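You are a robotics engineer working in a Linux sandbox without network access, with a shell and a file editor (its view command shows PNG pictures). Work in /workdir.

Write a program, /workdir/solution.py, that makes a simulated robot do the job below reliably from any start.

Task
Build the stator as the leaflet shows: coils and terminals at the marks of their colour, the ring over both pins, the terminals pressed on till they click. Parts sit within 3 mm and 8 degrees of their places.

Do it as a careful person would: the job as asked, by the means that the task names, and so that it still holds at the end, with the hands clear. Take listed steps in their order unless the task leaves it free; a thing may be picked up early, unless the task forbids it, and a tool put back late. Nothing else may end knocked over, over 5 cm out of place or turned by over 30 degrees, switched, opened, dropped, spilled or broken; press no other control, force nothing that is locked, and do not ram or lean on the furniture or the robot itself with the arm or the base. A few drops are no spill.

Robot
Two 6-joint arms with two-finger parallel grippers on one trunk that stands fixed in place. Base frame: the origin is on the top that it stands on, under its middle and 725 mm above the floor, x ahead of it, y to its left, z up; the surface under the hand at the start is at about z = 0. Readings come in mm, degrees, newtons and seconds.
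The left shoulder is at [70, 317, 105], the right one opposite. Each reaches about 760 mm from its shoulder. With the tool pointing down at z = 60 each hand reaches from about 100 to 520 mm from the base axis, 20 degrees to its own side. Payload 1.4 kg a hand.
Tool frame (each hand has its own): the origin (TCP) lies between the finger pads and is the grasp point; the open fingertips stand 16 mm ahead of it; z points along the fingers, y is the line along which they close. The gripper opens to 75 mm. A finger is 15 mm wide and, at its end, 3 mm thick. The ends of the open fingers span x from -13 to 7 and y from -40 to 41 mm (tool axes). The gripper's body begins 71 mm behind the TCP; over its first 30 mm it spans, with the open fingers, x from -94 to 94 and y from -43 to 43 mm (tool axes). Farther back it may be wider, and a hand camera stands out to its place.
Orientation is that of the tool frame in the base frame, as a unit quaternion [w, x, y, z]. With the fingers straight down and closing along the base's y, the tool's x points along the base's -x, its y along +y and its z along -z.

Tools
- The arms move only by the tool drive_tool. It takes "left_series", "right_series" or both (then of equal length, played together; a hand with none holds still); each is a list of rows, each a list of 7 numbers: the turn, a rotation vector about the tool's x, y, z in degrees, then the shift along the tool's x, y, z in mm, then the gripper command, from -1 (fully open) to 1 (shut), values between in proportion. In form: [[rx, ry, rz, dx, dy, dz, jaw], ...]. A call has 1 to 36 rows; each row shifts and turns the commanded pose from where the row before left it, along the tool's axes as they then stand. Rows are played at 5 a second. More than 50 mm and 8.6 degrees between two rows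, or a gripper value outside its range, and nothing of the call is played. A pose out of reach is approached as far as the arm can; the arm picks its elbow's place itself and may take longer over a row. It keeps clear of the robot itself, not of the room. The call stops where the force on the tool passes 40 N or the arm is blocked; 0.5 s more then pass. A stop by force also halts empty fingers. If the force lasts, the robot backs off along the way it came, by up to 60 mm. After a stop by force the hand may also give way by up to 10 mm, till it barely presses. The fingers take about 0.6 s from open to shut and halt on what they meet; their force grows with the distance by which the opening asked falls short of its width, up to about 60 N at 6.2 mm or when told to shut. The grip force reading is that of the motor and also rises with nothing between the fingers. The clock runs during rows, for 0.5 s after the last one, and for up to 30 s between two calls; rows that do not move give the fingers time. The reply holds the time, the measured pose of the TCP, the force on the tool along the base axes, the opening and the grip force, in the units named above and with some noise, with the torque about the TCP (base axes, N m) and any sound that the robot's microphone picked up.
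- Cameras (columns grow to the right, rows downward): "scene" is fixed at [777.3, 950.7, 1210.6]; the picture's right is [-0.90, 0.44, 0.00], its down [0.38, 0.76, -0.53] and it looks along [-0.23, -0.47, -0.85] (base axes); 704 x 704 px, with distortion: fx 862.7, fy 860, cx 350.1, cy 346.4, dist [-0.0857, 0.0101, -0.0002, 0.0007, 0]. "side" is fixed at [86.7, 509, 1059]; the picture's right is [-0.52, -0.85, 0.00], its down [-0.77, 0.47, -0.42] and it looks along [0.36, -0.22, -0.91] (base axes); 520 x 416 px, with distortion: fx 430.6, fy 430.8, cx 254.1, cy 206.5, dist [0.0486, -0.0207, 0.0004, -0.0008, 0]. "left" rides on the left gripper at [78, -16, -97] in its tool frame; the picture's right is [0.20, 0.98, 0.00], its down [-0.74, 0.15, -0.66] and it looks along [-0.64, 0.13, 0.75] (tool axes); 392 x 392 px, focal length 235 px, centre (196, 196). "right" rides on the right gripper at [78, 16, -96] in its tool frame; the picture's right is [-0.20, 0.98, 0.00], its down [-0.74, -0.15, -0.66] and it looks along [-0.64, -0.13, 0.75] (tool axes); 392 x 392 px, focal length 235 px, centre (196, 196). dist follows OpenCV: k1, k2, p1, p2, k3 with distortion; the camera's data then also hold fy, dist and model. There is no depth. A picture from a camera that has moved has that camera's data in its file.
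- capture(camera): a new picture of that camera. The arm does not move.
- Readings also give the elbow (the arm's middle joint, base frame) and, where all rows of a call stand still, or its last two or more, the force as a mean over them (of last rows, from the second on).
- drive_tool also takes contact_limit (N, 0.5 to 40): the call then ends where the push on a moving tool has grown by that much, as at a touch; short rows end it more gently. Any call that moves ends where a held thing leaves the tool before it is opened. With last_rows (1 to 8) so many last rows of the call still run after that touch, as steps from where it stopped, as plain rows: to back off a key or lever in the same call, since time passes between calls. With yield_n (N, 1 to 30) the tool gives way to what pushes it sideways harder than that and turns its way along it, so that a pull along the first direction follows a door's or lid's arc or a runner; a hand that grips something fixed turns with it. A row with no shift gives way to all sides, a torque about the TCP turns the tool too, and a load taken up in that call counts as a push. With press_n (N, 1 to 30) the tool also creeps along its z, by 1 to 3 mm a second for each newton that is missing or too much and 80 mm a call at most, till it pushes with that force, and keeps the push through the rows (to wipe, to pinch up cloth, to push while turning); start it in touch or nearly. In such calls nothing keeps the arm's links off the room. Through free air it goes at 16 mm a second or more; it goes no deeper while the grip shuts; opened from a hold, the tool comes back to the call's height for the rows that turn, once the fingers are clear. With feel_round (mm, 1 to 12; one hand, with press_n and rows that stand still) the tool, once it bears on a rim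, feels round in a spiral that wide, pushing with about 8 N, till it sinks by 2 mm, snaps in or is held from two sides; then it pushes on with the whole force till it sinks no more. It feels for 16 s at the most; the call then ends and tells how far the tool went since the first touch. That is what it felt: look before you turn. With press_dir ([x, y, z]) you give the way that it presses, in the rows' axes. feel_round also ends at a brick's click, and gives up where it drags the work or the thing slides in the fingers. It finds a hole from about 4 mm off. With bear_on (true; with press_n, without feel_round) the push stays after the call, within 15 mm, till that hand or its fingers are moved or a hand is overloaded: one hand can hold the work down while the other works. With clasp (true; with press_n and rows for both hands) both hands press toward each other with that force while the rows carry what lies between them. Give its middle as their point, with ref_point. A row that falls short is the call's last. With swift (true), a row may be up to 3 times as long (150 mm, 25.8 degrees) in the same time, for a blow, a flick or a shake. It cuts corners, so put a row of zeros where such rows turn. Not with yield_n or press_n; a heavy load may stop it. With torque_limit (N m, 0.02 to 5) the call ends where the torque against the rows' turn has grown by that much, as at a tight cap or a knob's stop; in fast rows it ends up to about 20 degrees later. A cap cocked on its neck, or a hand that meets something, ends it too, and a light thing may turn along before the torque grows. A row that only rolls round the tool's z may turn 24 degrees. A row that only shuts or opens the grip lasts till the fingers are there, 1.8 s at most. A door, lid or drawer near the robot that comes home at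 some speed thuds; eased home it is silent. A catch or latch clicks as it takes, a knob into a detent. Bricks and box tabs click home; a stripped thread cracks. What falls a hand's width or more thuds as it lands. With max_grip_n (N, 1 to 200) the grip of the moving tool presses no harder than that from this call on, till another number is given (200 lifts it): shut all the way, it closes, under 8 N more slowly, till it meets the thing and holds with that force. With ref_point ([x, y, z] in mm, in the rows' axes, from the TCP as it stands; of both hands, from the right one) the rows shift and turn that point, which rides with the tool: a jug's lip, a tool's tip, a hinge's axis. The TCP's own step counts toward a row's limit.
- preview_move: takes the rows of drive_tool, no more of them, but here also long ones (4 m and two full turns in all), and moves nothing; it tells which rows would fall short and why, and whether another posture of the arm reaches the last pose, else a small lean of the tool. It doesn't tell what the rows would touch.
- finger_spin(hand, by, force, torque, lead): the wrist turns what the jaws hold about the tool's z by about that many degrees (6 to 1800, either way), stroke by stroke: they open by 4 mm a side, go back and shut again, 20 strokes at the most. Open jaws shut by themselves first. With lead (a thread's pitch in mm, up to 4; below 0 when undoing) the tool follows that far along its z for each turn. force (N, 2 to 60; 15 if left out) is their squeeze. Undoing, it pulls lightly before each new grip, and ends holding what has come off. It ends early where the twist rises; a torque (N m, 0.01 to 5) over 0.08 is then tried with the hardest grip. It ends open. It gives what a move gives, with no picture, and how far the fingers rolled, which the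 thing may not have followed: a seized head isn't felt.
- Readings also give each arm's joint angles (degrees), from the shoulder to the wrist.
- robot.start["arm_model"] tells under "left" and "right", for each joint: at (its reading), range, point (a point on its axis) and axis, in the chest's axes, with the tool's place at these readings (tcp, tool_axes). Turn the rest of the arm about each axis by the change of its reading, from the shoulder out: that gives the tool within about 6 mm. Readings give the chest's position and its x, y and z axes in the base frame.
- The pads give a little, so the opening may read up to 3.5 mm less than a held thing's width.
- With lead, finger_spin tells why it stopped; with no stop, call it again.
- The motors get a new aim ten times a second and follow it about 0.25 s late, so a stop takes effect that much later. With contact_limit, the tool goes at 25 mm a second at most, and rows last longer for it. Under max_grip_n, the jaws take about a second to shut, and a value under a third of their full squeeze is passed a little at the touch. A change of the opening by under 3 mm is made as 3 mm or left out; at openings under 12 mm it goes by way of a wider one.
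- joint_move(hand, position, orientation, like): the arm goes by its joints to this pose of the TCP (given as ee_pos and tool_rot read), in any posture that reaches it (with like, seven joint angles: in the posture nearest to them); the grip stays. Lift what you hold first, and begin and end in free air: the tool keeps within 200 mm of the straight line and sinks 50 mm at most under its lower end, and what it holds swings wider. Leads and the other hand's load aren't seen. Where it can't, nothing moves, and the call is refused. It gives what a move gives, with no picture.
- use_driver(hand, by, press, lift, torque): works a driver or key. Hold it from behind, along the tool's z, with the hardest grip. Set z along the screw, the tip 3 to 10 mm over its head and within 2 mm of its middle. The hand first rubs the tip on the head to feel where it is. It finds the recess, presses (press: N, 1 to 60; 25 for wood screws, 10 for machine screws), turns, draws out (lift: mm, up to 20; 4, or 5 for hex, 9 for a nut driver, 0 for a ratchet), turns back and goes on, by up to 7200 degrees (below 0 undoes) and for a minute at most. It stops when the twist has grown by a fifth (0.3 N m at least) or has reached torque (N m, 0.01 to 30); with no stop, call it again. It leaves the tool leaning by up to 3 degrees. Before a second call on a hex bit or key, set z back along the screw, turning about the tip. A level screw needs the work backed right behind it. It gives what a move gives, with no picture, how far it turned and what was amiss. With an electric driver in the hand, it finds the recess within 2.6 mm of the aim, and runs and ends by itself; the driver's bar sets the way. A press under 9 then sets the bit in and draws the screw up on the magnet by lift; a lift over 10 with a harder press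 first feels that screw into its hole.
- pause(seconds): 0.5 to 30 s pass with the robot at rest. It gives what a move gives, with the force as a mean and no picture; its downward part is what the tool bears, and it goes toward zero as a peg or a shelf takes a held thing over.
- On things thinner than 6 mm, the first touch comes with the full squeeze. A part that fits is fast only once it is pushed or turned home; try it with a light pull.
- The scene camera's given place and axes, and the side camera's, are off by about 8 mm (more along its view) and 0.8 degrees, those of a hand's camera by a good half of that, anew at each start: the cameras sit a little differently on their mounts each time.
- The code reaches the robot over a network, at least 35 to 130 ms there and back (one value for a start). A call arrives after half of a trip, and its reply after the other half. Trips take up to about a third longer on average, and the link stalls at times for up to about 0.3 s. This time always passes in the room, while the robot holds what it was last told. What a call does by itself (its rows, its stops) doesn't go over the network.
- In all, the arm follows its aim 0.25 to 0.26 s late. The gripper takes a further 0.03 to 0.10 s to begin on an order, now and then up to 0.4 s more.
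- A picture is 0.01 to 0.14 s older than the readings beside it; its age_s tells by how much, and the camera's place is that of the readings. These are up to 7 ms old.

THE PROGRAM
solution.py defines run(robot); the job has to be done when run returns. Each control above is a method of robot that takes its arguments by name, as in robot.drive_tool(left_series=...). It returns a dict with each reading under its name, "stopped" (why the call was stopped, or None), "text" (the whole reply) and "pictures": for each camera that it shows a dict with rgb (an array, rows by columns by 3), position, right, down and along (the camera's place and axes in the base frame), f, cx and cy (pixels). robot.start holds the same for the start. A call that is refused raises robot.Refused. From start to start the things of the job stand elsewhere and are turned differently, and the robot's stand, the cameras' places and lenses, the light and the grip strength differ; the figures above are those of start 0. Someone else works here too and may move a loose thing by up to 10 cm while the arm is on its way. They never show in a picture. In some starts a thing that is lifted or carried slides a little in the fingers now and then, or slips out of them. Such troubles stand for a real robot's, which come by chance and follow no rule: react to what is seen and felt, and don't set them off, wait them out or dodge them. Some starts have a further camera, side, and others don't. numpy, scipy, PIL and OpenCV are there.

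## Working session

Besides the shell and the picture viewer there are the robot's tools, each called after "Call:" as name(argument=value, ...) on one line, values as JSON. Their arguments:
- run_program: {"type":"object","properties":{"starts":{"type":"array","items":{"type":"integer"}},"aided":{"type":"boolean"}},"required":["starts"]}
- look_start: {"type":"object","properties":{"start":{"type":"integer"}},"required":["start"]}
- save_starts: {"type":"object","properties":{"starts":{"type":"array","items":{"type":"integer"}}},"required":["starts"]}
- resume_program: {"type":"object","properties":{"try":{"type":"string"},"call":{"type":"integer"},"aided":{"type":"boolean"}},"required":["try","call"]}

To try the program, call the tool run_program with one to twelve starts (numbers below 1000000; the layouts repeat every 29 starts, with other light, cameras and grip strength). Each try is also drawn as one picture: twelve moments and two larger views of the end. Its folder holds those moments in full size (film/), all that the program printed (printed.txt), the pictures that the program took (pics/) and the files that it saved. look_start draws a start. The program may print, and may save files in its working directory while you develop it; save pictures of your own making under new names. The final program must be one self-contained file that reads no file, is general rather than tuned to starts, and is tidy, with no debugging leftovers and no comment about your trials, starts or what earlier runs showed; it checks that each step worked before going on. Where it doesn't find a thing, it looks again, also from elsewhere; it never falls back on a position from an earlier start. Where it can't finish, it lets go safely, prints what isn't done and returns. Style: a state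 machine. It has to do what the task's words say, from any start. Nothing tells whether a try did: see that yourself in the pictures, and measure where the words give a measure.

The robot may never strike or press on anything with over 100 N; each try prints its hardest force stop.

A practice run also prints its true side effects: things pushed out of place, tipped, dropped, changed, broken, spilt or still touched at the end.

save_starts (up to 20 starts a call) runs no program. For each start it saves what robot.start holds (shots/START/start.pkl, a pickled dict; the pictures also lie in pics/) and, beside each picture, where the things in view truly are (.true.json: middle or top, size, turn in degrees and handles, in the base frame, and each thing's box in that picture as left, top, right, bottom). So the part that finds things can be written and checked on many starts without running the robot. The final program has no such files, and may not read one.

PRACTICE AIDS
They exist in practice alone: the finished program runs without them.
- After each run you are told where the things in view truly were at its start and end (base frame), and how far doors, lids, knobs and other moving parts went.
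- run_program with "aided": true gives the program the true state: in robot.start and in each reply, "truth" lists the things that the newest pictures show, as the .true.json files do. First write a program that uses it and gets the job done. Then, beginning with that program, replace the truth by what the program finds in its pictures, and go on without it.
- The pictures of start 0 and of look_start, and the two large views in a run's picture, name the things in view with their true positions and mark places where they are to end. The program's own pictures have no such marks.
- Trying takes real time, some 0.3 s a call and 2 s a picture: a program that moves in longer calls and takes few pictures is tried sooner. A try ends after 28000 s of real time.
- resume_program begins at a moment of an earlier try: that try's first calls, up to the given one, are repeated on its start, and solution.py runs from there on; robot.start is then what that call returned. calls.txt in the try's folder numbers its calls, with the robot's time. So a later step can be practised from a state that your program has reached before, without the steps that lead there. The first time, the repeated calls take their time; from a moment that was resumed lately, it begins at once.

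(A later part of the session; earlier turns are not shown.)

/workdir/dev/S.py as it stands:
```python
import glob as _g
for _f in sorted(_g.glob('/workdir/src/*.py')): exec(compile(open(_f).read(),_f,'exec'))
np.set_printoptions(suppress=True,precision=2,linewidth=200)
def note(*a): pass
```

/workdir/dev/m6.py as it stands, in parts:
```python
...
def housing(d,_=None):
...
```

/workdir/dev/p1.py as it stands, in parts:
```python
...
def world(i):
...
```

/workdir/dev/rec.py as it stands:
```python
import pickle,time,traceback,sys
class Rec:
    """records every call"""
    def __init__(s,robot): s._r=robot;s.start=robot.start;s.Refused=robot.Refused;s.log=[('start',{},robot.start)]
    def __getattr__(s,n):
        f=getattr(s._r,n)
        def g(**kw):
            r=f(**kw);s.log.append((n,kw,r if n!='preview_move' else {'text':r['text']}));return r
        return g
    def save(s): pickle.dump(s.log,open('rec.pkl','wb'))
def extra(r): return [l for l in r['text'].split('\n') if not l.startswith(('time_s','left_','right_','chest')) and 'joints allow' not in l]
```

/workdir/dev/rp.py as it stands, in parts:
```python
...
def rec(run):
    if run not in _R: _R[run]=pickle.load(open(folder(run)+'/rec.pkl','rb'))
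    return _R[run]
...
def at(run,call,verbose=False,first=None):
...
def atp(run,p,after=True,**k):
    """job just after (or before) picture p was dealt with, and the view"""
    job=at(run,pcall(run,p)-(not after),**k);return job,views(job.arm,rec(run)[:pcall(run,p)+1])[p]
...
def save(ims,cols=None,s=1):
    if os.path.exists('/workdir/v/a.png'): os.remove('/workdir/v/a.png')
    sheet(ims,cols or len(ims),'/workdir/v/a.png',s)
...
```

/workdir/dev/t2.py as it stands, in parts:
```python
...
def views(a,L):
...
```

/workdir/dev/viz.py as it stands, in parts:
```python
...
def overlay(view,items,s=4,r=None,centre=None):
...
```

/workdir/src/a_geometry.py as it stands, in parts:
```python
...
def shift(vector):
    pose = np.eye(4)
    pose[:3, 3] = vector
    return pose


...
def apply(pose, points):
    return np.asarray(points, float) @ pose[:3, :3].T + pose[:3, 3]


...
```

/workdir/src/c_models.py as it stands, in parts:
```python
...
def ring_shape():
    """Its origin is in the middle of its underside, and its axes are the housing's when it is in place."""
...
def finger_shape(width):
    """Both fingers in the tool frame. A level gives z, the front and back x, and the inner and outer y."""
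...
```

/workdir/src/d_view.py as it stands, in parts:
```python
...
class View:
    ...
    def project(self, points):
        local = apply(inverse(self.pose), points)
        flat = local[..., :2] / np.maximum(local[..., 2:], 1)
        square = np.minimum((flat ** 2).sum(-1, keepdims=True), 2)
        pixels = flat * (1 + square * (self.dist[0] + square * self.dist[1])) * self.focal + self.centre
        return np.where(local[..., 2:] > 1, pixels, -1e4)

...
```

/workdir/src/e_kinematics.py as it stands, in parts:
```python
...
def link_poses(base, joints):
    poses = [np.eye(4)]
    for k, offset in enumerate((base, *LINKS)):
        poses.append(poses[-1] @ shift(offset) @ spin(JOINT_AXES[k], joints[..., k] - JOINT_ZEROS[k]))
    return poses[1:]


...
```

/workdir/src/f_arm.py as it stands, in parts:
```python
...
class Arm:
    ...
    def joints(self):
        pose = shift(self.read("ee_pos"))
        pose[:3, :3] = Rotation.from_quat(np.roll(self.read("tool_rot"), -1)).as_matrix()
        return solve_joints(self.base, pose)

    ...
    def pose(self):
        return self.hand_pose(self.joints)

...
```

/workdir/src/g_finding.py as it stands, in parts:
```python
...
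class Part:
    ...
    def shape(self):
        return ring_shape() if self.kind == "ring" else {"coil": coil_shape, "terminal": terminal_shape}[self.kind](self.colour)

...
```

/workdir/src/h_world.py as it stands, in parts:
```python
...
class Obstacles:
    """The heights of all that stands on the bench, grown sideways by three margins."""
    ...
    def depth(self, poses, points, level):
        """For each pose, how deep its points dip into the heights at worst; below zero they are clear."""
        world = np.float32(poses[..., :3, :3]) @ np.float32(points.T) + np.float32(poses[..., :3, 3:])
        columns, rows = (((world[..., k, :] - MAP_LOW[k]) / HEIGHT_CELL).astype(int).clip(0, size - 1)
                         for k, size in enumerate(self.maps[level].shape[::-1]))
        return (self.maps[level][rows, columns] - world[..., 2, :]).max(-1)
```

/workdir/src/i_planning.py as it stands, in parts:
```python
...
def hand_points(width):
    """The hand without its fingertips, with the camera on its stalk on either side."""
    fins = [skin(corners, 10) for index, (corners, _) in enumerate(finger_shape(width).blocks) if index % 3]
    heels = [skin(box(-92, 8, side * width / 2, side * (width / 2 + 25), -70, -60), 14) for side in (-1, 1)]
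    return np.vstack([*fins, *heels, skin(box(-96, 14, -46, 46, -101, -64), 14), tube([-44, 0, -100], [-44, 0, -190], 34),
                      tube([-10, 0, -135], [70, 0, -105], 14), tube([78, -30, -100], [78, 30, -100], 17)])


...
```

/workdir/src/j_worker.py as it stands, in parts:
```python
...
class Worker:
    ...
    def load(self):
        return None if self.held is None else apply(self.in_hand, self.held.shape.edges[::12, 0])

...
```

```bash
cd /workdir; grep -n "lay_ring" runs/021_start3/log.txt | head; L=$(grep -n "lay_ring" runs/021_start3/log.txt | head -1 | cut -d: -f1); tail -n +$L runs/021_start3/log.txt | grep -v -E "settle|lower|STATE fetch|] housing" | sed 's/stopped in row/row/; s/: the force on the tool changed by as much as was asked; the commanded pose now l[ie]*//' | cut -c1-150 | head -130
```

```text
370:[582 755s p109] STATE lay_ring
[582 755s p109] STATE lay_ring
[586 760s p110] hold 168.32 [ 0.1 -0.   0.1  0.1 -0.1  0.5] 21.40
[589 764s p111] hold 199.47 [ 0.   0.   0.   0.1 -0.1  0.2] 21.40
[589 764s p111] lined up [ 0.3 -0.  17.3 -0.4 -0.3 -0. ]
[591 766s p111] STOPPED row 5 (right hand) [-0.8 -0.1 -1.8]
[591 766s p111] in [ 0.5 -0.5 15.4 -0.8 -0.4  0.2]
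[592 782s p111] STOPPED row 2 (right hand): it sank and bears again, or is held from two sides; the commanded pose is now t [ 0.6  1.  -0.3]
[592 782s p111] felt [-0.4  0.8  1.7  0.  -1.7  3.2]
[595 785s p111] STATE check_seat
[596 785s p112] MEASURE ring [ 0.1 -0.1  0.7  0.   0.3 -0.2] [439, 443, 0, 0]
[596 785s p112] take yellow terminal [ 365.5 -715.     7.6] [1. 0. 0.] 121.05 68.20 grasp 15 None 11.45 [ -22.3 -426.1  -68.4   -6.4   -9.5  -78.5]
[600 791s p113] take yellow terminal [ 360.8 -717.8    7.6] [ 1.  0. -0.] -60.72 56.25 grasp 15 None 10.03 [ -6.5  -4.    0.  -15.9  27.1 177.1]
[603 798s p114] take yellow terminal [ 358.7 -717.7    7.6] [ 1. -0. -0.] 121.18 110.12 grasp 15 None 9.88 [-2.1  0.2 -0.  -0.3 -0.2 -0.3]
[610 807s p114] shut 13.90 57.9 [0.5 0.1 2.6]
[613 809s p115] hold 75.47 [-2.2 -0.2  0.1 -0.  -1.3 -0.5] 13.90
[613 809s p115] in hand [-2.6 -0.2  2.2 -0.  -1.3 -0.5]
[613 809s p115] STATE set_down
[617 812s p116] hold 65.52 [-0.1  0.1  0.1 -0.1 -0.2  0.1] 13.90
[621 815s p116] set down False [ 0.5 -1.1 -0.8 -0.4  0.2 -0.2] [ 0.8 -1.   2.6]
[626 820s p117] take yellow terminal [ 206.3 -587.2    7.6] [ 1. -0.  0.] 107.78 105.37 grasp 9 None 7.37 [ -6.7  -2.1   0.1  10.4 -31.9  -0.3]
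[629 825s p118] take yellow terminal [ 205.9 -587.4    7.6] [ 1. -0. -0.] 109.49 83.39 grasp 9 None 5.85 [-0.4 -0.2  0.  -0.1 -0.1  0.2]
[636 833s p118] shut 13.90 58.1 [-1.3 -0.8  3.6]
[639 834s p119] hold 51.24 [ 1.  -0.1 -0.1 -0.2  0.4  0.2] 13.90
[639 834s p119] in hand [-0.5 -0.1  1.1 -0.2  0.4  0.2]
[639 834s p119] STATE set_down
[642 837s p119] STOPPED row 5 (right hand): the held thing left the tool; the commanded pose is now the measured one [-0.3  1.5  0.7]
[642 837s p119] PRINT Trouble: the yellow terminal has slipped out.
[642 837s p119] STATE recover
[644 839s p119] STATE search
[644 839s p119] STATE survey
[650 841s p122] survey [ 236. -580.    0.] 17 16
[650 841s p122] take yellow terminal [ 261.4 -592.9    7.6] [1. 0. 0.] -62.14 45.24 grasp 9 None 7.36 [ 49.  -16.6 -62.6  11.9  -9.4  -8. ]
[653 843s p123] take yellow terminal [ 261.8 -592.8    7.6] [ 1. -0.  0.] 97.42 66.16 grasp 9 None 5.85 [ 0.4  0.1  0.  -0.1 -0.   0.2]
[660 851s p123] shut 13.90 57.9 [-2.  -0.9  2.1]
[663 853s p124] hold 41.90 [-1.4 -0.2 -0.2 -0.1  1.3  0.1] 13.90
[663 853s p124] in hand [-2.4 -0.2  1.  -0.1  1.3  0.1]
[663 853s p124] STATE set_down
[667 858s p125] hold 42.31 [ 0.1 -0.  -0.1 -0.  -1.   0.1] 13.90
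[671 861s p125] STOPPED row 5 (right hand) [-0.3  1.4 -0.6]
[671 861s p125] set down True [-0.4 -0.1  1.3 -0.1  0.1  0.1] [-0.3  1.4 -0.6]
[676 865s p126] take yellow terminal [ 205.5 -585.3   14. ] [-0. -0.  1.] 50.44 85.73 grasp 3 3 0.77 [ -5.6  -2.9   1.   21.9 -26.2   0.4]
[680 871s p127] take yellow terminal [ 207.1 -584.7   14. ] [-0.  0.  1.] 60.39 71.20 grasp 3 3 -0.76 [ 1.6  0.5  0.  -0.   0.  -0. ]
[686 880s p127] shut 13.70 57.6 [ 0.  -0.7  0.9]
[689 882s p128] hold 37.88 [-2.7 -0.1 -0.1  0.5  2.3 -0.1] 13.70
[689 882s p128] in hand [-2.3 -0.1 -1.1  0.5  2.3 -0.1]
[689 882s p128] STATE fit_terminal
[693 887s p129] hold 35.91 [ 0.1  0.1  0.   0.3  0.9 -0.1] 13.70
[696 890s p130] hold 27.67 [-0.  -0.1 -0.  -0.  -0.2 -0. ] 13.70
[696 890s p130] lined up [ 0.3  0.4 17.   0.1  0.  -0.1]
[698 892s p130] STOPPED row 5 (right hand) [-0.6  0.7 -0.8]
[698 892s p130] in [ 0.2 -0.   9.2 -0.   0.2 -0.1]
[699 898s p130] STOPPED row 2 (right hand): it sank and bears again, or is held from two sides; the commanded pose is now t [-0.1 -0.9 -1.3]
[699 898s p130] felt [-0.1  0.4 -0.7 -1.1  1.6 -0. ]
[702 901s p130] STATE check_seat
[703 901s p131] MEASURE yellow terminal [ 0.1 -0.2 -1.4  0.   0.8  0.1] [63, 16, 0, 0]
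[703 901s p131] take red terminal [  80.6 -545.7    7.6] [ 1.  0. -0.] -91.41 52.13 grasp 14 None 11.34 [-204.  -249.2  -88.2    5.2   16.    44.7]
[707 905s p132] take red terminal [  83.7 -546.2    7.6] [ 1.  0. -0.] -93.18 52.42 grasp 14 None 9.80 [ 3.1 -0.5  0.  -0.1 -0.   0.5]
[714 913s p132] shut 14.10 57.7 [ 1.4  1.6 -0.7]
[717 915s p133] hold 62.60 [-0.2 -0.3  0.1  0.   2.4  0.2] 14.10
[717 915s p133] in hand [-0.4 -0.3 -0.8  0.   2.4  0.2]
[717 915s p133] STATE set_down
[721 918s p134] hold 58.75 [-0.1 -0.   0.1 -0.   0.   0.1] 14.10
[725 921s p134] set down False [-0.1 -1.2 -0.5 -0.3 -0.4  0. ] [-0.2 -0.8  3. ]
[730 925s p135] take red terminal [ 201.3 -591.     7.6] [ 1. -0. -0.] 99.21 55.09 grasp 6 None 7.33 [ -9.9  -3.5   3.2   0.  -37.6   0.7]
[733 928s p136] take red terminal [ 204.8 -592.1    7.6] [ 1. -0.  0.] 84.71 51.23 grasp 6 None 5.80 [ 3.5 -1.   0.   0.   0.1 -0.7]
[740 936s p136] shut 13.70 58.2 [-1.1 -0.8  5.3]
[743 938s p137] hold 41.33 [-1.3 -0.4 -0.2 -0.1  0.3 -0.1] 13.70
[743 938s p137] in hand [ 0.  -0.4  1.4 -0.1  0.3 -0.1]
[743 938s p137] STATE set_down
[747 944s p138] hold 29.54 [-0.6 -0.3  0.  -0.1 -8.  -0.2] 13.70
[749 946s p138] STOPPED row 2 (right hand): the force on the tool passed its limit at 40 N (the readings are from after the [ 0.2 -0.5 -0.2]
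[751 947s p138] STOPPED row 3 (right hand) [-0.8 -0.1 -0.4]
[751 947s p138] set down True [ 0.8 -1.7 11.6 -0.4  1.1 -0. ] [-0.8 -0.1 -0.4]
[760 955s p140] take red terminal [ 205.  -587.9   14. ] [-0. -0.  1.] 0.08 22.12 grasp 2 3 0.75 [ 30.6  -5.8 -69.2   6.   13.2   7.1]
[763 957s p141] take red terminal [ 204.6 -588.3   14. ] [-0.  0.  1.] 0.05 37.26 grasp 2 3 -0.77 [-0.4 -0.4  0.  -0.   0.1 -0. ]
[769 966s p141] shut 14.10 58.3 [0.  0.3 0.7]
[772 968s p142] hold 33.49 [-3.4 -0.3 -0.2  0.2 -1.   0. ] 14.10
[772 968s p142] in hand [-3.4 -0.3 -1.1  0.2 -1.   0. ]
[772 968s p142] STATE fit_terminal
[778 979s p143] hold 33.86 [-0.  -0.1 -0.   0.4 -0.2  0. ] 14.10
[781 982s p144] hold 29.09 [ 0.1  0.  -0.1  0.1  0.2  0. ] 14.10
[782 984s p144] lined up [ 0.4 -0.2 16.5  0.1  0.   0.2]
[784 986s p144] STOPPED row 5 (right hand) [ 0.  -0.3 -0.3]
[784 986s p144] in [ 0.1  1.   8.7  0.1 -0.1  0.1]
[785 990s p144] STOPPED row 2 (right hand): it sank and bears again, or is held from two sides; the commanded pose is now t [ 0.9  0.1 -0.1]
[785 990s p144] felt [ 1.6  1.1 -1.4 -0.3 -0.1  0.3]
[786 1008s p144] pressed [ 0.7  0.2 -2.2 -1.1  0.6 -0.3] 0
[787 1025s p144] pressed [ 0.9  0.2 -2.4 -1.   0.9 -0.6] 0
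[790 1028s p144] STATE check_seat
[791 1028s p145] MEASURE red terminal [ 0.1 -0.3 -1.4  0.4 -0.1 -0. ] [40, 12, 0, 0]
[791 1028s p145] STATE push_home
[798 1037s p145] pushed [-2.2 -1.5 -7.9  0.7 -3.5 -0.1] 2
[800 1039s p145] STATE check_seat
[801 1039s p146] MEASURE red terminal [ 0.1  0.3  0.5  0.3  1.1 -0.1] [0, 0, 0, 0]
[805 1042s p147] MEASURE red terminal [ 0.   0.5 -1.5  1.3 -1.8 -0. ] [38, 21, 20, 0]
[805 1042s p147] take blue terminal [ 424.1 -660.6    7.6] [ 1.  0. -0.] -81.25 67.88 grasp 6 None 7.39 [ 137.6 -421.9 -101.3   66.6  -23.6  -83.8]
[808 1047s p148] take blue terminal [ 426.6 -658.4    7.6] [1. 0. 0.] -77.68 65.93 grasp 6 None 5.80 [ 2.6  2.2  0.   0.1  0.1 -1. ]
[815 1055s p148] shut 13.70 58.4 [ 1.2 -1.5  2.5]
[818 1057s p149] hold 30.38 [-1.4 -0.5 -0.1 -0.  -0.2 -0.1] 13.70
[818 1057s p149] in hand [ 0.6 -0.5  0.7 -0.  -0.2 -0.1]
[818 1057s p149] STATE set_down
[822 1064s p150] hold 28.05 [-0.6 -0.1  0.  -0.  -7.6 -0. ] 13.70
[826 1067s p150] STOPPED row 3 (right hand) [ 0.4 -0.8 -0.3]
[826 1067s p150] set down True [ 0.4 -1.4 13.9 -0.3  0.2 -0.1] [ 0.4 -0.8 -0.3]
[835 1075s p152] take blue terminal [ 206.6 -587.7   14. ] [-0.  0.  1.] -9.03 23.23 grasp 3 2 0.77 [ 34.7  -4.4 -69.   -1.3  36.1   5.4]
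[838 1077s p153] take blue terminal [ 205.6 -587.6   14. ] [-0.  0.  1.] -1.58 45.59 grasp 3 2 -0.76 [-1.  -0.   0.   0.   0.  -2.6]
[844 1088s p153] shut 13.90 58.3 [1.4 0.5 1.8]
[847 1090s p154] hold 22.51 [-2.7 -0.2 -0.1  0.2 -2.8 -0. ] 13.90
[847 1090s p154] in hand [-2.7 -0.2 -0.3  0.2 -2.8 -0. ]
[847 1090s p154] STATE fit_terminal
[851 1094s p155] hold 35.33 [ 0.   0.   0.  -0.   0.1  0. ] 13.90
[854 1097s p156] hold 27.05 [ 0.  -0.   0.   0.1  0.1  0. ] 13.90
[855 1100s p156] lined up [ 0.1 -0.3 17.5 -0.1  0.3 -0.2]
[857 1102s p156] STOPPED row 5 (right hand) [-0.8 -0.2  0. ]
[857 1102s p156] in [ 1.1  1.  10.8 -0.2  0.4 -0.2]
[858 1119s p156] felt [ 0.2 -0.  10.1 -1.2  1.4 -0.6]
[863 1127s p157] hold 28.67 [-0.  -0.   0.  -0.1 -0.3  0. ] 13.90
[863 1127s p157] lined up [-0.1  0.8 17.   0.2 -0.2 -0.1]
[865 1129s p157] STOPPED row 5 (right hand) [-0.1 -0.6 -0.1]
[865 1129s p157] in [ 0.4  1.2 10.3  0.  -0.2 -0. ]
[866 1146s p157] felt [-0.4  0.3 10.1 -1.   1.4 -0.3]
[871 1154s p158] hold 26.89 [-0.  -0.   0.  -0.1 -0.1  0. ] 13.90
[871 1154s p158] lined up [ 0.6 -0.1 16.1  0.2 -0.2 -0. ]
[873 1156s p158] STOPPED row 5 (right hand) [-1.   0.   0.1]
[873 1156s p158] in [ 1.5  1.6 11.5 -0.2  0.1 -0. ]
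[874 1173s p158] felt [ 0.6 -0.2 10.1 -1.3  1.1  0.3]
[875 1174s p158] PRINT Trouble: the blue terminal doesn't go in.
[875 1174s p158] STATE recover
[878 1176s p159] hold 34.78 [-0.   0.   0.  -0.  -0.2  0. ] 13.90
[878 1176s p159] STATE set_down
```

```bash
cd /workdir/dev; cat viz.py t2.py logs.py | head -80; cat > x.py <<'E'
from rp import *
run='021_start3'
ims=[]
for p in (130,144,156):
    job,v=atp(run,p)
    c=v.project(job.part.place).astype(int)
    raw=np.uint8(v.rgb)
    im=overlay(v,[(job.part.shape,job.part.pose),(finger_shape(round(v.width)),v.hand),(ring_shape(),job.world.housing@shift(COIL_TOP*Z))],5)
    r=cv2.resize(raw,None,None,5,5,cv2.INTER_CUBIC)
    x,y=c*5
    ims+=[r[y-230:y+270,x-250:x+250],np.asarray(im)[y-230:y+270,x-250:x+250]]
    print(job.worker.in_hand[:3,3],job.worker.in_hand[:3,2],job.move.grasp.pose[:3,3])
save(ims[::2]+ims[1::2],3)
E
python3 x.py
```

```text
from S import *
def overlay(view,items,s=4,r=None,centre=None):
    im=cv2.resize(np.clip((view.rgb/255)**0.8*255,0,255).astype(np.uint8),None,fx=s,fy=s,interpolation=cv2.INTER_CUBIC)
    for shape,pose in items:
        _,px,*_=visible_edges(view,shape,pose)
        for u in px: cv2.circle(im,tuple(((u+.5)*s*4-2).astype(int)),3,(0,255,255),-1,cv2.LINE_AA,2)
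    if r:
        c=view.project(items[0][1][:3,3] if centre is None else centre);x,y=(np.clip(c,0,391)*s).astype(int);R=int(r*s)
        im=cv2.copyMakeBorder(im,R,R,R,R,0)[y:y+2*R,x:x+2*R]
    return im
def fitdims(make,d0,shots,free,sigma,rounds=(3,2,2,1.5,1.5),wprior=0.3,verbose=True):
    """shots: list of dict(views=[(view,arg)],pose,prior); make(dims,arg)->blocks"""
    d=dict(d0)
    for reach in rounds:
        H=np.diag(np.full(len(free),wprior**2));g=H@np.array([d0[k]-d[k] for k in free]);tot=[]
        cache={}
        def get(arg):
            if arg not in cache:
                sh=Shape(make(d,arg));dv=[]
                for k in free:
                    e=dict(d);e[k]+=0.01;dv.append([(np.array(b[0],float)-a[0])/0.01 for a,b in zip(sh.blocks,make(e,arg))])
                # per-edge-sample derivative
                P=[];D=[]
                for bi,((c,_),hull) in enumerate(zip(sh.blocks,sh.hulls)):
                    for face,nb in enumerate(hull.neighbors):
                        for opp,other in enumerate(nb):
                            n=hull.equations[[face,other],:3]
                            if other>face and n[0]@n[1]<0.9999:
                                i,j=np.delete(hull.simplices[face],opp);cnt=max(1,round(norm(c[j]-c[i])/sh.spacing))
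                                for k in range(cnt):
                                    t=(k+.5)/cnt;P.append(c[i]+(c[j]-c[i])*t);D.append([v[bi][i]*(1-t)+v[bi][j]*t for v in dv])
                from scipy.spatial import cKDTree
                cache[arg]=(sh,cKDTree(P),np.array(D))
            return cache[arg]
        for s in shots:
            s['pose'],share,L=fit_pose([(v,get(a)[0]) for v,a in s['views']],s['pose'],s.get('sigma',sigma),(reach,),s['prior']);s['share']=share
            if share<0.25: continue
            n=6+len(free);M=np.zeros((n,n));b=np.zeros(n);M[:6,:6]=np.diag(1/np.array(s.get('sigma',sigma),float)**2);b[:6]=M[:6,:6]@difference(s['prior'],s['pose']);pose=s['pose']
            for view,a in s['views']:
                sh,tree,D=get(a);pts,nm,pl,w,_=measure_edges(view,sh,pose,reach)
                if not len(pts): continue
                W=apply(pose,pts);l=apply(inverse(view.pose),W);e=pl-(view.project(W)*nm).sum(1);sc=nm*view.focal/l[:,2:]
                gr=np.c_[sc,-(sc*l[:,:2]).sum(1)/l[:,2]]@view.pose[:3,:3].T
                J=np.c_[gr,np.radians(np.cross(W-pose[:3,3],gr)),np.einsum('nfk,nk->nf',D[tree.query(pts)[1]],gr@pose[:3,:3])]
                t=w/(1+(e/(reach*.5))**2)**2/0.5;M+=J.T@(J*t[:,None]);b+=J.T@(t*e)
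            K=M[6:,:6]@np.linalg.inv(M[:6,:6]);H+=M[6:,6:]-K@M[:6,6:];g+=b[6:]-K@b[:6];tot.append(share)
        x=np.linalg.solve(H,g)*1.3
        for k,v in zip(free,x): d[k]+=v
    sd=np.sqrt(np.diag(np.linalg.inv(H)))
    if verbose: print(len(tot),'/',len(shots),'share %.2f'%np.mean(tot),' '.join('%s=%.2f(%.2f)'%(k,d[k],s) for k,s in zip(free,sd)))
    return d
from viz import *
import S,pickle,glob,sys
from logs import sheet
def load(run,snap='end'):
    d=glob.glob(f'/workdir/runs/{run}*')[0];job=pickle.load(open(glob.glob(d+f'/snap_{snap}*.pkl')[0],'rb'));L=pickle.load(open(d+'/rec.pkl','rb'))
    return job,L
def views(a,L):
    V=[None];width=75
    for n,k,r in L:
        if n=='capture':
            v=View(list(r['pictures'].values())[0])
            if k['camera']==a.side: v.joints,v.width=solve_joints(a.base,v.pose@inverse(a.mount)),width;a.placed(v)
            V.append(v)
        elif a.side+'_width' in r: width=r[a.side+'_width']
    return V
import pickle,glob,numpy as np,cv2
def load(run):
    return pickle.load(open(glob.glob(f'/workdir/runs/{run}/log.pkl')[0],'rb'))
def pics(run,tag=None):
    out=[]
    for t,r,last in load(run):
        if 'taken' in r and (tag is None or t==tag):
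            c=list(r['pictures'])[0];p=dict(r['pictures'][c]);p['state']=last;p['cam']=c;p['tag']=t;p['truth']=r.get('truth');out.append(p)
    return out
def sheet(ims,cols,out,s=1,labels=None):
    o=[]
    for i,im in enumerate(ims):
        im=cv2.resize(np.ascontiguousarray(im[...,::-1]),None,fx=s,fy=s,interpolation=cv2.INTER_CUBIC if s>1 else cv2.INTER_AREA)
        cv2.putText(im,str(i if labels is None else labels[i]),(3,im.shape[0]-5),0,0.5,(0,255,255),1);o.append(im)
[-1.54 -0.03 10.88] [-0.26  0.01 -0.97] [ 1.8   0.   11.87]
[-2.9 -0.3 10.8] [ 0.22  0.01 -0.97] [ 2.98  0.   11.62]
[-2.   -0.16 11.74] [-0.16  0.   -0.99] [ 1.8   0.   11.87]
```

View /workdir/v/a.png

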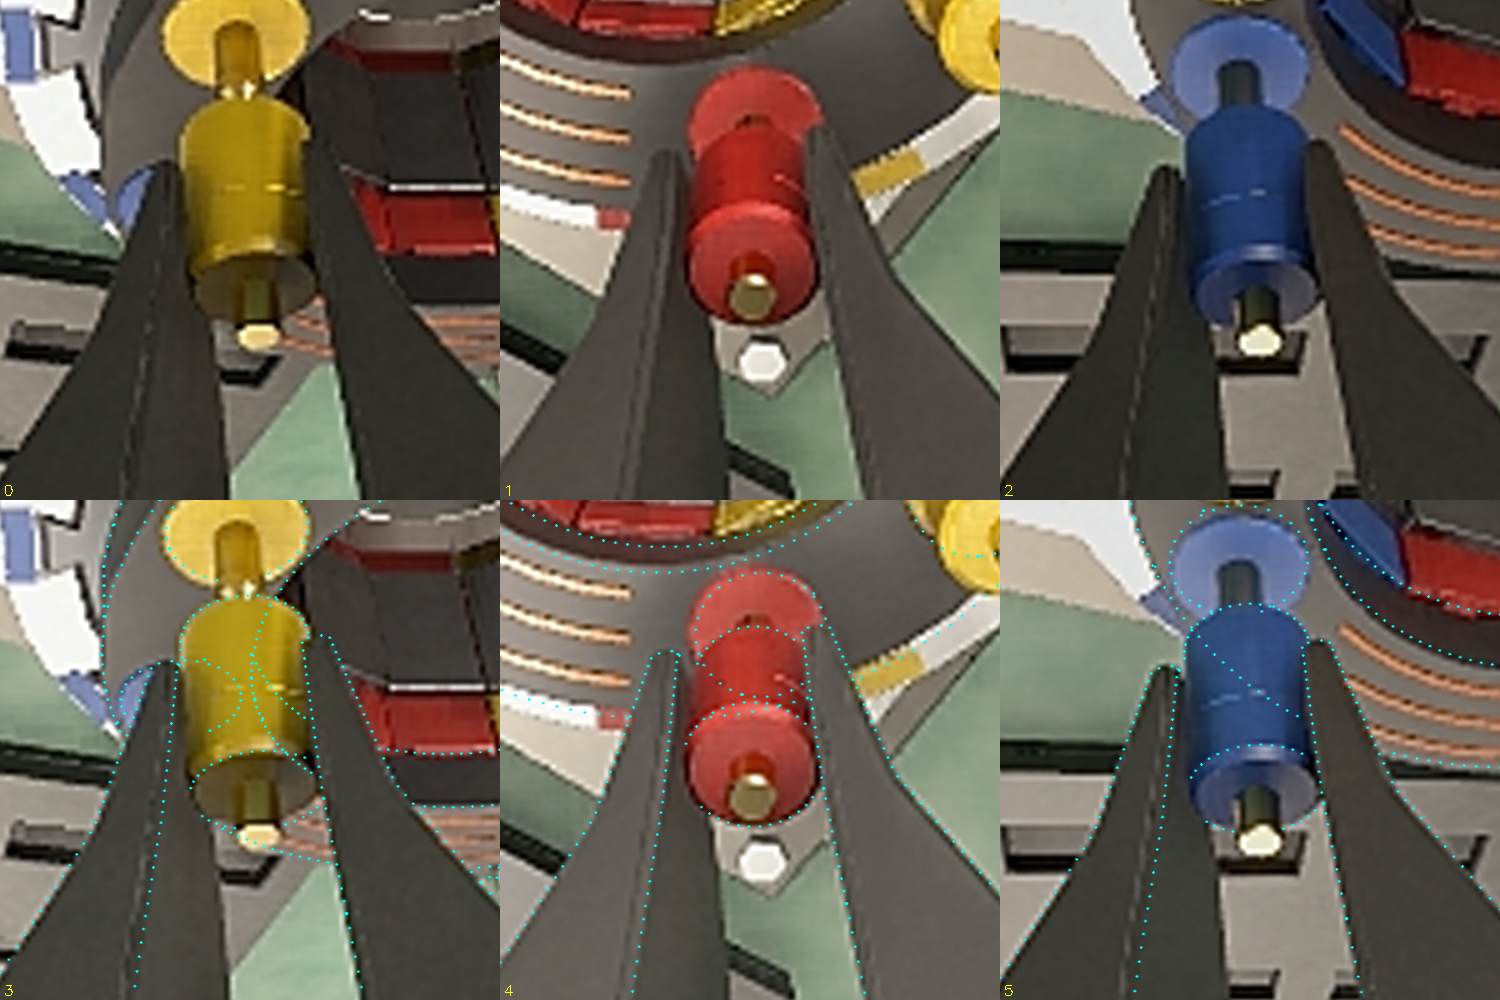

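```bash
cd /workdir/dev; cat > x.py <<'E'
from rp import *
from rec import extra
L=rec('021_start3')
for i in (699,785,786,787,798,858,866):
    print(i,{k:v for k,v in L[i][1].items() if 'series' not in k},extra(L[i][2]))
E
python3 x.py; ./lg 021_start3 875 3000 | grep -E "take|in hand|lined|\] in \[|felt|pressed|pushed|MEAS" | tail -42 | cut -c1-120; grep "in hand" ../runs/021_start3/log.txt | head -13
```

```text
699 {'press_n': 8, 'feel_round': 4, 'press_dir': [0.25799178688927554, -0.010991426370445194, 0.9660845855534711]} ['the right tool went since the first touch: [-1.0, 0.2, -0.9]', 'heard: snap', 'stopped in row 2 (right hand): it sank and bears again, or is held from two sides; the commanded pose is now the measured one']
785 {'press_n': 8, 'feel_round': 4, 'press_dir': [-0.22548954650810343, -0.011831506694843275, 0.9741737421347897]} ['the right tool went since the first touch: [-1.6, 0.0, -9.5]', 'stops so far: 1, the hardest at 40 N', 'stopped in row 2 (right hand): it sank and bears again, or is held from two sides; the commanded pose is now the measured one']
786 {'press_n': 30, 'feel_round': 2, 'press_dir': [-0.22431722021537798, -0.0039646464569782335, 0.9745081150474412]} ['the right tool went since the first touch: [0.0, -0.1, -0.2]', 'stops so far: 1, the hardest at 40 N']
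787 {'press_n': 30, 'feel_round': 2, 'press_dir': [-0.23752799011649922, 0.009134998650342807, 0.9713377402895836]} ['the right tool went since the first touch: [-0.1, 0.1, 0.0]', 'stops so far: 1, the hardest at 40 N']
798 {'press_n': 30} ['heard: snap', 'stops so far: 1, the hardest at 40 N']
858 {'press_n': 8, 'feel_round': 4, 'press_dir': [0.16984856979310814, -0.0038153172051499954, 0.9854627880817518]} ['the right tool went since the first touch: [0.5, 0.4, -0.2]', 'stops so far: 1, the hardest at 40 N']
866 {'press_n': 8, 'feel_round': 4, 'press_dir': [0.15733194373680778, 0.0015805820930678601, 0.9875445110172227]} ['the right tool went since the first touch: [0.5, 0.4, -0.2]', 'stops so far: 1, the hardest at 40 N']
[1276 1945s p221] in [ 1.4  2.2 10.6 -0.2 -0.2 -0.1]
[1277 1962s p221] felt [ 0.3 -0.1 10.2 -1.3  1.3 -0.1]
[1294 1977s p224] take blue terminal [ 205.7 -586.4   14. ] [-0.  0.  1.] -1.72 60.26 grasp 3 2 0.74 [ 0.   1.1  5.2 -0.
[1297 1978s p225] take blue terminal [ 206.3 -585.8   14. ] [-0. -0.  1.] 5.36 67.03 grasp 3 2 -0.76 [ 0.6  0.5  0.  -0.
[1306 1987s p226] in hand [-2.1 -0.1 -0.6 -0.4 -2.6  0.1]
[1313 1995s p228] lined up [ 0.6  0.1 16.4 -0.3 -0.5 -0. ]
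[1315 1997s p228] in [ 1.7  1.2 10.3 -0.5 -0.1 -0.3]
[1316 2014s p228] felt [ 0.7  0.6  9.9 -1.1  1.  -0.1]
[1322 2024s p229] lined up [ 0.  -0.2 17.1  0.2 -0.1  0.1]
[1324 2026s p229] in [ 0.2  0.5 10.7 -0.2  0.1  0.2]
[1325 2044s p229] felt [ 0.1 -0.8 10.  -0.9  1.4  0.2]
[1330 2051s p230] lined up [-0.4  0.4 16.5  0.3  0.2  0. ]
[1332 2053s p230] in [ 0.6  1.5 10.1  0.3  0.2  0. ]
[1333 2071s p230] felt [ 0.1  0.7  9.6 -1.2  1.5  0.3]
[1350 2086s p233] take blue terminal [ 206.2 -586.7   14. ] [-0.  0.  1.] 18.03 61.38 grasp 3 2 0.74 [ 0.8  0.9  5.7 -1.
[1353 2087s p234] take blue terminal [ 207.  -585.7   14. ] [-0. -0.  1.] -0.72 75.77 grasp 3 2 -0.76 [ 0.8  1.   0.  -0
[1363 2097s p235] in hand [-2.5 -0.2 -1.4  0.3 -2.7 -0. ]
[1370 2105s p237] lined up [ 0.2  0.8 16.5  0.2 -0.5 -0.1]
[1372 2107s p237] in [ 0.3  0.9 10.5  0.   0.   0. ]
[1373 2124s p237] felt [ 0.1 -0.3  9.6 -0.8  1.4 -0.1]
[1379 2134s p238] lined up [ 0.5 -0.4 16.5  0.1 -0.   0.2]
[1381 2136s p238] in [ 1.2  1.1 10.1  0.2  0.1  0.1]
[1382 2154s p238] felt [ 2.  -0.7  9.9 -1.1  1.4  0. ]
[1387 2161s p239] lined up [ 0.2  0.9 16.   0.2  0.2 -0.1]
[1389 2164s p239] in [ 0.1  1.8 10.2  0.4  0.  -0.2]
[1390 2181s p239] felt [-0.   0.6 10.1 -0.8  1.3 -0.4]
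[1407 2196s p242] take blue terminal [ 205.  -586.4   11.9] [-0. -0.  1.] 18.62 96.72 grasp 3 2 0.77 [-0.5  1.2 -0.9 -1.
[1411 2198s p243] take blue terminal [ 207.5 -585.2   14. ] [-0.  0.  1.] -0.22 63.12 grasp 3 2 -0.76 [ 2.3  1.   2.1  0
[1421 2208s p244] in hand [ 0.1  0.  -1.7  0.  -0.   0. ]
[1429 2218s p246] lined up [ 0.3 -0.3 17.3  0.   0.1  0.1]
[1431 2220s p246] in [ 1.4  1.6 12.   0.   0.1  0.1]
[1432 2237s p246] felt [-0.1 -0.6  0.3  0.3  0.6 -0.3]
[1433 2254s p246] pressed [-1.5 -0.4  0.1  0.1  1.8 -0.4] 0
[1434 2271s p246] pressed [-1.4 -0.4  0.1  0.2  1.7 -0.4] 0
[1438 2274s p247] MEASURE blue terminal [-0.1  0.1 -0.5 -0.3  0.4  0.1] [32, 25, 9, 0]
[1447 2288s p247] pushed [-1.7  0.1 -8.6  0.1 -3.3  0.2] 3
[1450 2290s p248] MEASURE blue terminal [ 0.   0.1  0.4  0.4 -1.3  0. ] [0, 0, 0, 0]
[1454 2294s p249] MEASURE blue terminal [ 0.2 -0.  -3.2  0.   0.4 -0. ] [28, 27, 0, 0]
[1460 2301s p251] MEASURE blue terminal [ 0.2  0.1 -2.7  2.4 -0.5 -0.1] [46, 46, 44, 0, 58, 17, 0, 0]
[1460 2301s p251] MEASURE red terminal [ 0.1  0.2 -0.2  1.7  1.7  0. ] [29, 28, 28, 0, 36, 37, 26, 0]
[1460 2301s p251] MEASURE ring [ 0.4  0.2  0.8  0.3 -0.1 -0.3] [324, 320, 175, 176, 583, 580, 153, 125]
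[1460 2301s p251] MEASURE yellow terminal [ 0.4 -0.1 -1.4  0.9  0.7 -0. ] [29, 23, 21, 19, 43, 44, 42, 0]
[93 164s p29] in hand [-1.5  0.1  0.7 -0.5 -0.  -0.5]
[121 210s p34] in hand [-0.6  0.2 -0.7 -0.6  0.3 -0. ]
[154 249s p39] in hand [-0.1 -0.1 -1.8  0.4 -0.2 -0.3]
[180 280s p43] in hand [-0.5 -0.1 -0.6  0.4 -0.3  0.2]
[207 307s p48] in hand [-1.4 -0.1 -1.1  0.3 -0.4 -0.1]
[233 338s p52] in hand [-1.3 -0.2 -2.1  0.5 -0.7  0.5]
[262 369s p57] in hand [-0.8 -0.1 -1.5  0.1  0.3 -0.1]
[289 398s p62] in hand [-0.7 -0.1 -0.9  0.3 -0.   0.3]
[315 427s p67] in hand [-1.3 -0.5  0.6  1.3 -0.  -0.4]
[346 461s p72] in hand [ 0.6  0.  -2.1  0.1 -0.6 -0.1]
[379 495s p77] in hand [-1.1 -0.1 -1.1  0.3 -0.3 -0.2]
[409 527s p82] in hand [-1.5 -0.1 -1.1  0.3 -0.4  0.2]
[440 561s p87] in hand [-1.8  0.1 -1.3 -0.1 -0.6 -0.1]
```

```bash
cd /workdir; ls shots | head -3; python3 -c "
import json,glob
f=glob.glob('shots/3/pics/*scene.true.json')+glob.glob('shots/3/*scene.true.json')
d=json.load(open(f[0]))
t=d if isinstance(d,list) else d.get('things',d)
for x in t:
    if 'term' in str(x) or 'ring' in str(x) or 'hous' in str(x): print(x)
"
```

```text
0
1
10
{'name': 'connection ring', 'centre': [363.0, 209.0, 13.0], 'size': [138.0, 124.0, 26.0], 'yaw': -81.0, 'tilt': 0, 'foot_top_z': [0.0, 26.0], 'box': [189, 492, 277, 581]}
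{'name': 'red terminal', 'centre': [63.0, -544.0, 8.0], 'size': [15.0, 15.0, 28.0], 'yaw': -1.0, 'tilt': 90, 'foot_top_z': [0.0, 15.0]}
{'name': 'yellow terminal', 'centre': [339.0, -717.0, 8.0], 'size': [15.0, 15.0, 28.0], 'yaw': 30.0, 'tilt': 90, 'foot_top_z': [0.0, 15.0], 'box': [409, 157, 423, 165]}
{'name': 'blue terminal', 'centre': [403.0, -659.0, 8.0], 'size': [15.0, 15.0, 28.0], 'yaw': 11.0, 'tilt': 90, 'foot_top_z': [0.0, 15.0], 'box': [372, 167, 385, 175]}
```

```bash
cd /workdir/dev; cat > x.py <<'E'
from rp import *
run='021_start3'
ims=[]
for p in (113,114,115,117,118,119,123,124,132,133,135,136,137,138,148,149,150,151):
    job,v=atp(run,p)
    c=np.clip(v.project(job.part.place),45,345).astype(int)
    r=cv2.resize(np.uint8(255*(v.rgb/255)**.7),None,None,3,3,cv2.INTER_CUBIC)
    x,y=c*3
    ims+=[r[y-130:y+130,x-130:x+130]]
save(ims,6)
E
python3 x.py
```

```text
(no output)
```

View /workdir/v/a.png

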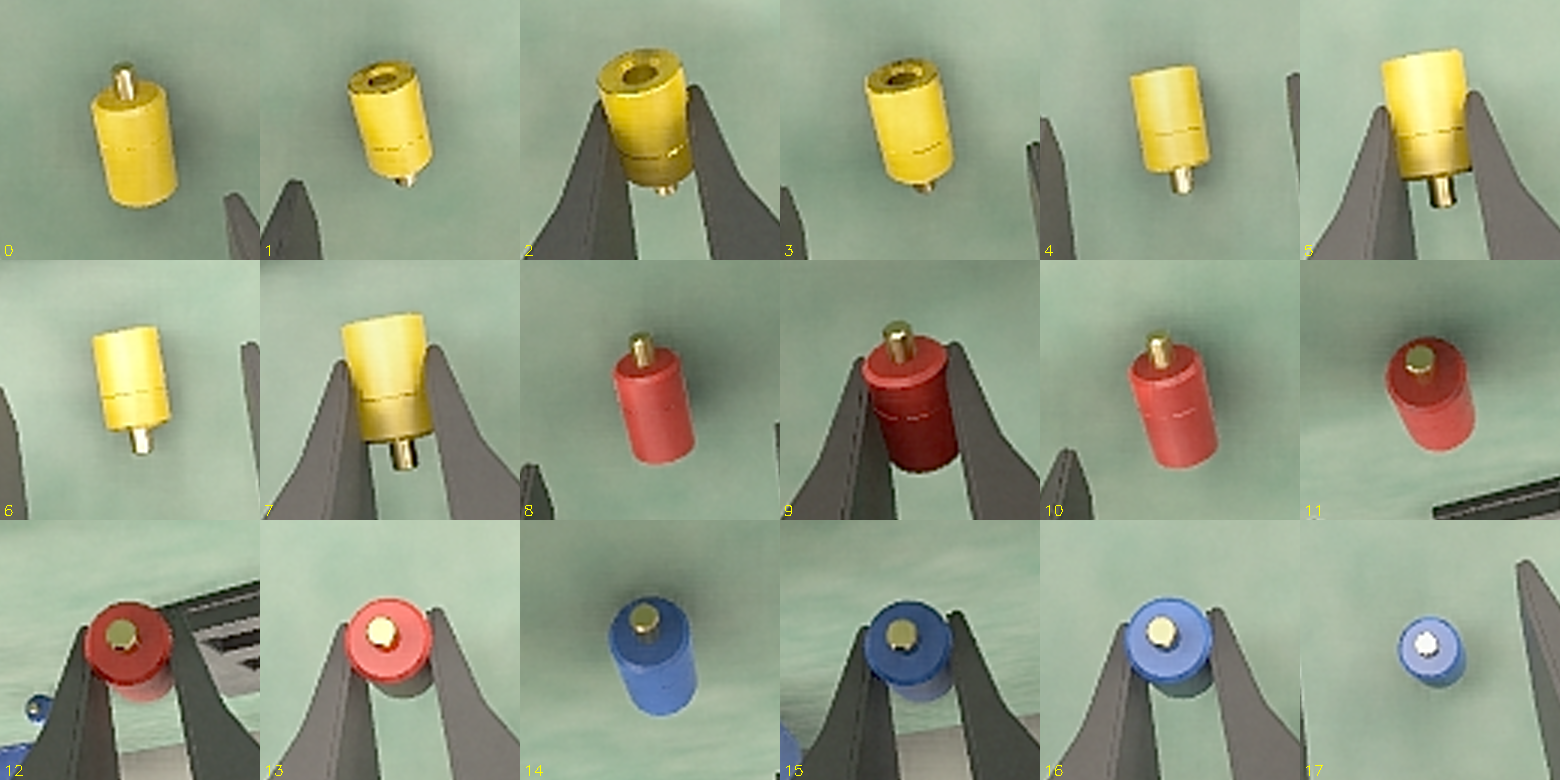

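```bash
cd /workdir/dev; cat > x.py <<'E'
from rp import *
run='021_start3'
for c in (671,749,751,826):
    job=at(run,c);arm=job.arm;L=rec(run)
    h=arm.pose;ob=Obstacles(job.world,job.part)
    P=apply(h,hand_points(14));i=P[:,2].argmin()
    print(c,arm.joints.round(),h[:3,3].round(1),'z',h[:3,2].round(2),'x',h[:3,0].round(2),'lowest',P[i].round(1),hand_points(14)[i].round(),'depth',ob.depth(h,hand_points(14),0),'up',(h@job.worker.in_hand)[:3,2].round(2),job.move.pose[:3,2])
    print('   ',L[c][2]['stopped'],L[c][2]['right_moment'])
    links=link_poses(arm.base,arm.joints)
    print('   ',[ob.depth(links[k],v,0).round() for k,v in LINK_POINTS.items()],[l[:3,3].round() for l in links[2:]])
E
python3 x.py
```

```text
671 [-45.  17. 114.  59. -47. -99.] [ 212.2 -581.3   24.9] z [-0.56 -0.46 -0.69] x [ 0.53  0.45 -0.72] lowest [ 327.7 -523.3   20.3] [ 90.  30. -88.] depth -8.282024 up [-0.12 -0.1   0.99] [-0.12 -0.1   0.99]
    stopped in row 5 (right hand): the force on the tool changed by as much as was asked; the commanded pose now lies on the row's line, as far along as the tool got [-0.01, 0.02, -0.04]
    [np.float32(-204.0), np.float32(-130.0)] [array([ 128., -369.,  357.]), array([ 286., -528.,  241.]), array([ 277., -519.,  168.]), array([ 277., -519.,  168.])]
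749 [-93.  19. 127.  43.  47. -88.] [ 193.5 -590.2   36.6] z [ 0.74 -0.   -0.67] x [ 0.67 -0.    0.74] lowest [  81.4 -629.1    8.7] [-96.  39. -64.] depth -8.651112 up [0.17 0.   0.98] [ 0.16 -0.    0.99]
    stopped in row 2 (right hand): the force on the tool passed its limit at 40 N (the readings are from after the stop); the commanded pose is now the measured one [0.01, -0.02, 0.03]
    [np.float32(-158.0), np.float32(-88.0)] [array([  54., -405.,  355.]), array([  42., -593.,  187.]), array([  43., -582.,  114.]), array([  43., -582.,  114.])]
751 [-93.  19. 126.  43.  47. -88.] [ 194.5 -590.4   36.6] z [ 0.74 -0.   -0.67] x [ 0.67 -0.    0.74] lowest [  82.4 -629.6    8.8] [-96.  39. -64.] depth -8.814373 up [0.18 0.01 0.98] [ 0.16 -0.    0.99]
    stopped in row 3 (right hand): the force on the tool changed by as much as was asked; the commanded pose now lies on the row's line, as far along as the tool got [-0.02, -0.02, 0.0]
    [np.float32(-158.0), np.float32(-88.0)] [array([  54., -405.,  355.]), array([  44., -594.,  188.]), array([  44., -583.,  114.]), array([  44., -583.,  114.])]
826 [-94.  19. 127.  43.  48. -88.] [ 194.1 -589.9   37.8] z [ 0.75 -0.   -0.66] x [0.66 0.   0.75] lowest [  82.6 -550.3    8.1] [-96. -39. -64.] depth -8.079861 up [0.16 0.01 0.99] [ 0.16 -0.    0.99]
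    stopped in row 3 (right hand): the force on the tool changed by as much as was asked; the commanded pose now lies on the row's line, as far along as the tool got [-0.02, 0.02, 0.0]
    [np.float32(-157.0), np.float32(-86.0)] [array([  53., -405.,  355.]), array([  42., -593.,  186.]), array([  43., -582.,  113.]), array([  43., -582.,  113.])]
```

```bash
cd /workdir/dev; cat > x.py <<'E'
from rp import *
run='021_start3'
job,v=atp(run,140)
V=views(job.arm,rec(run))
ims=[]
for p in (120,121,138,139):
    v=V[p]
    if not hasattr(v,'joints'): v.pose=[c[0].pose for c in job.cameras.values() if c[0].focal[0]==v.focal[0]][0]
    im=np.uint8(v.rgb).copy()
    for q in ([81,-629,0],[82,-550,0],[205,-588,0]):
        cv2.circle(im,tuple(v.project(np.array(q,float)).astype(int).tolist()),3,(255,0,255),-1)
    ims.append(cv2.resize(im,(600,int(600*im.shape[0]/im.shape[1]))) if im.shape[0]==im.shape[1] else cv2.resize(im,(600,600)))
save(ims,2)
E
python3 x.py
```

```text
(no output)
```

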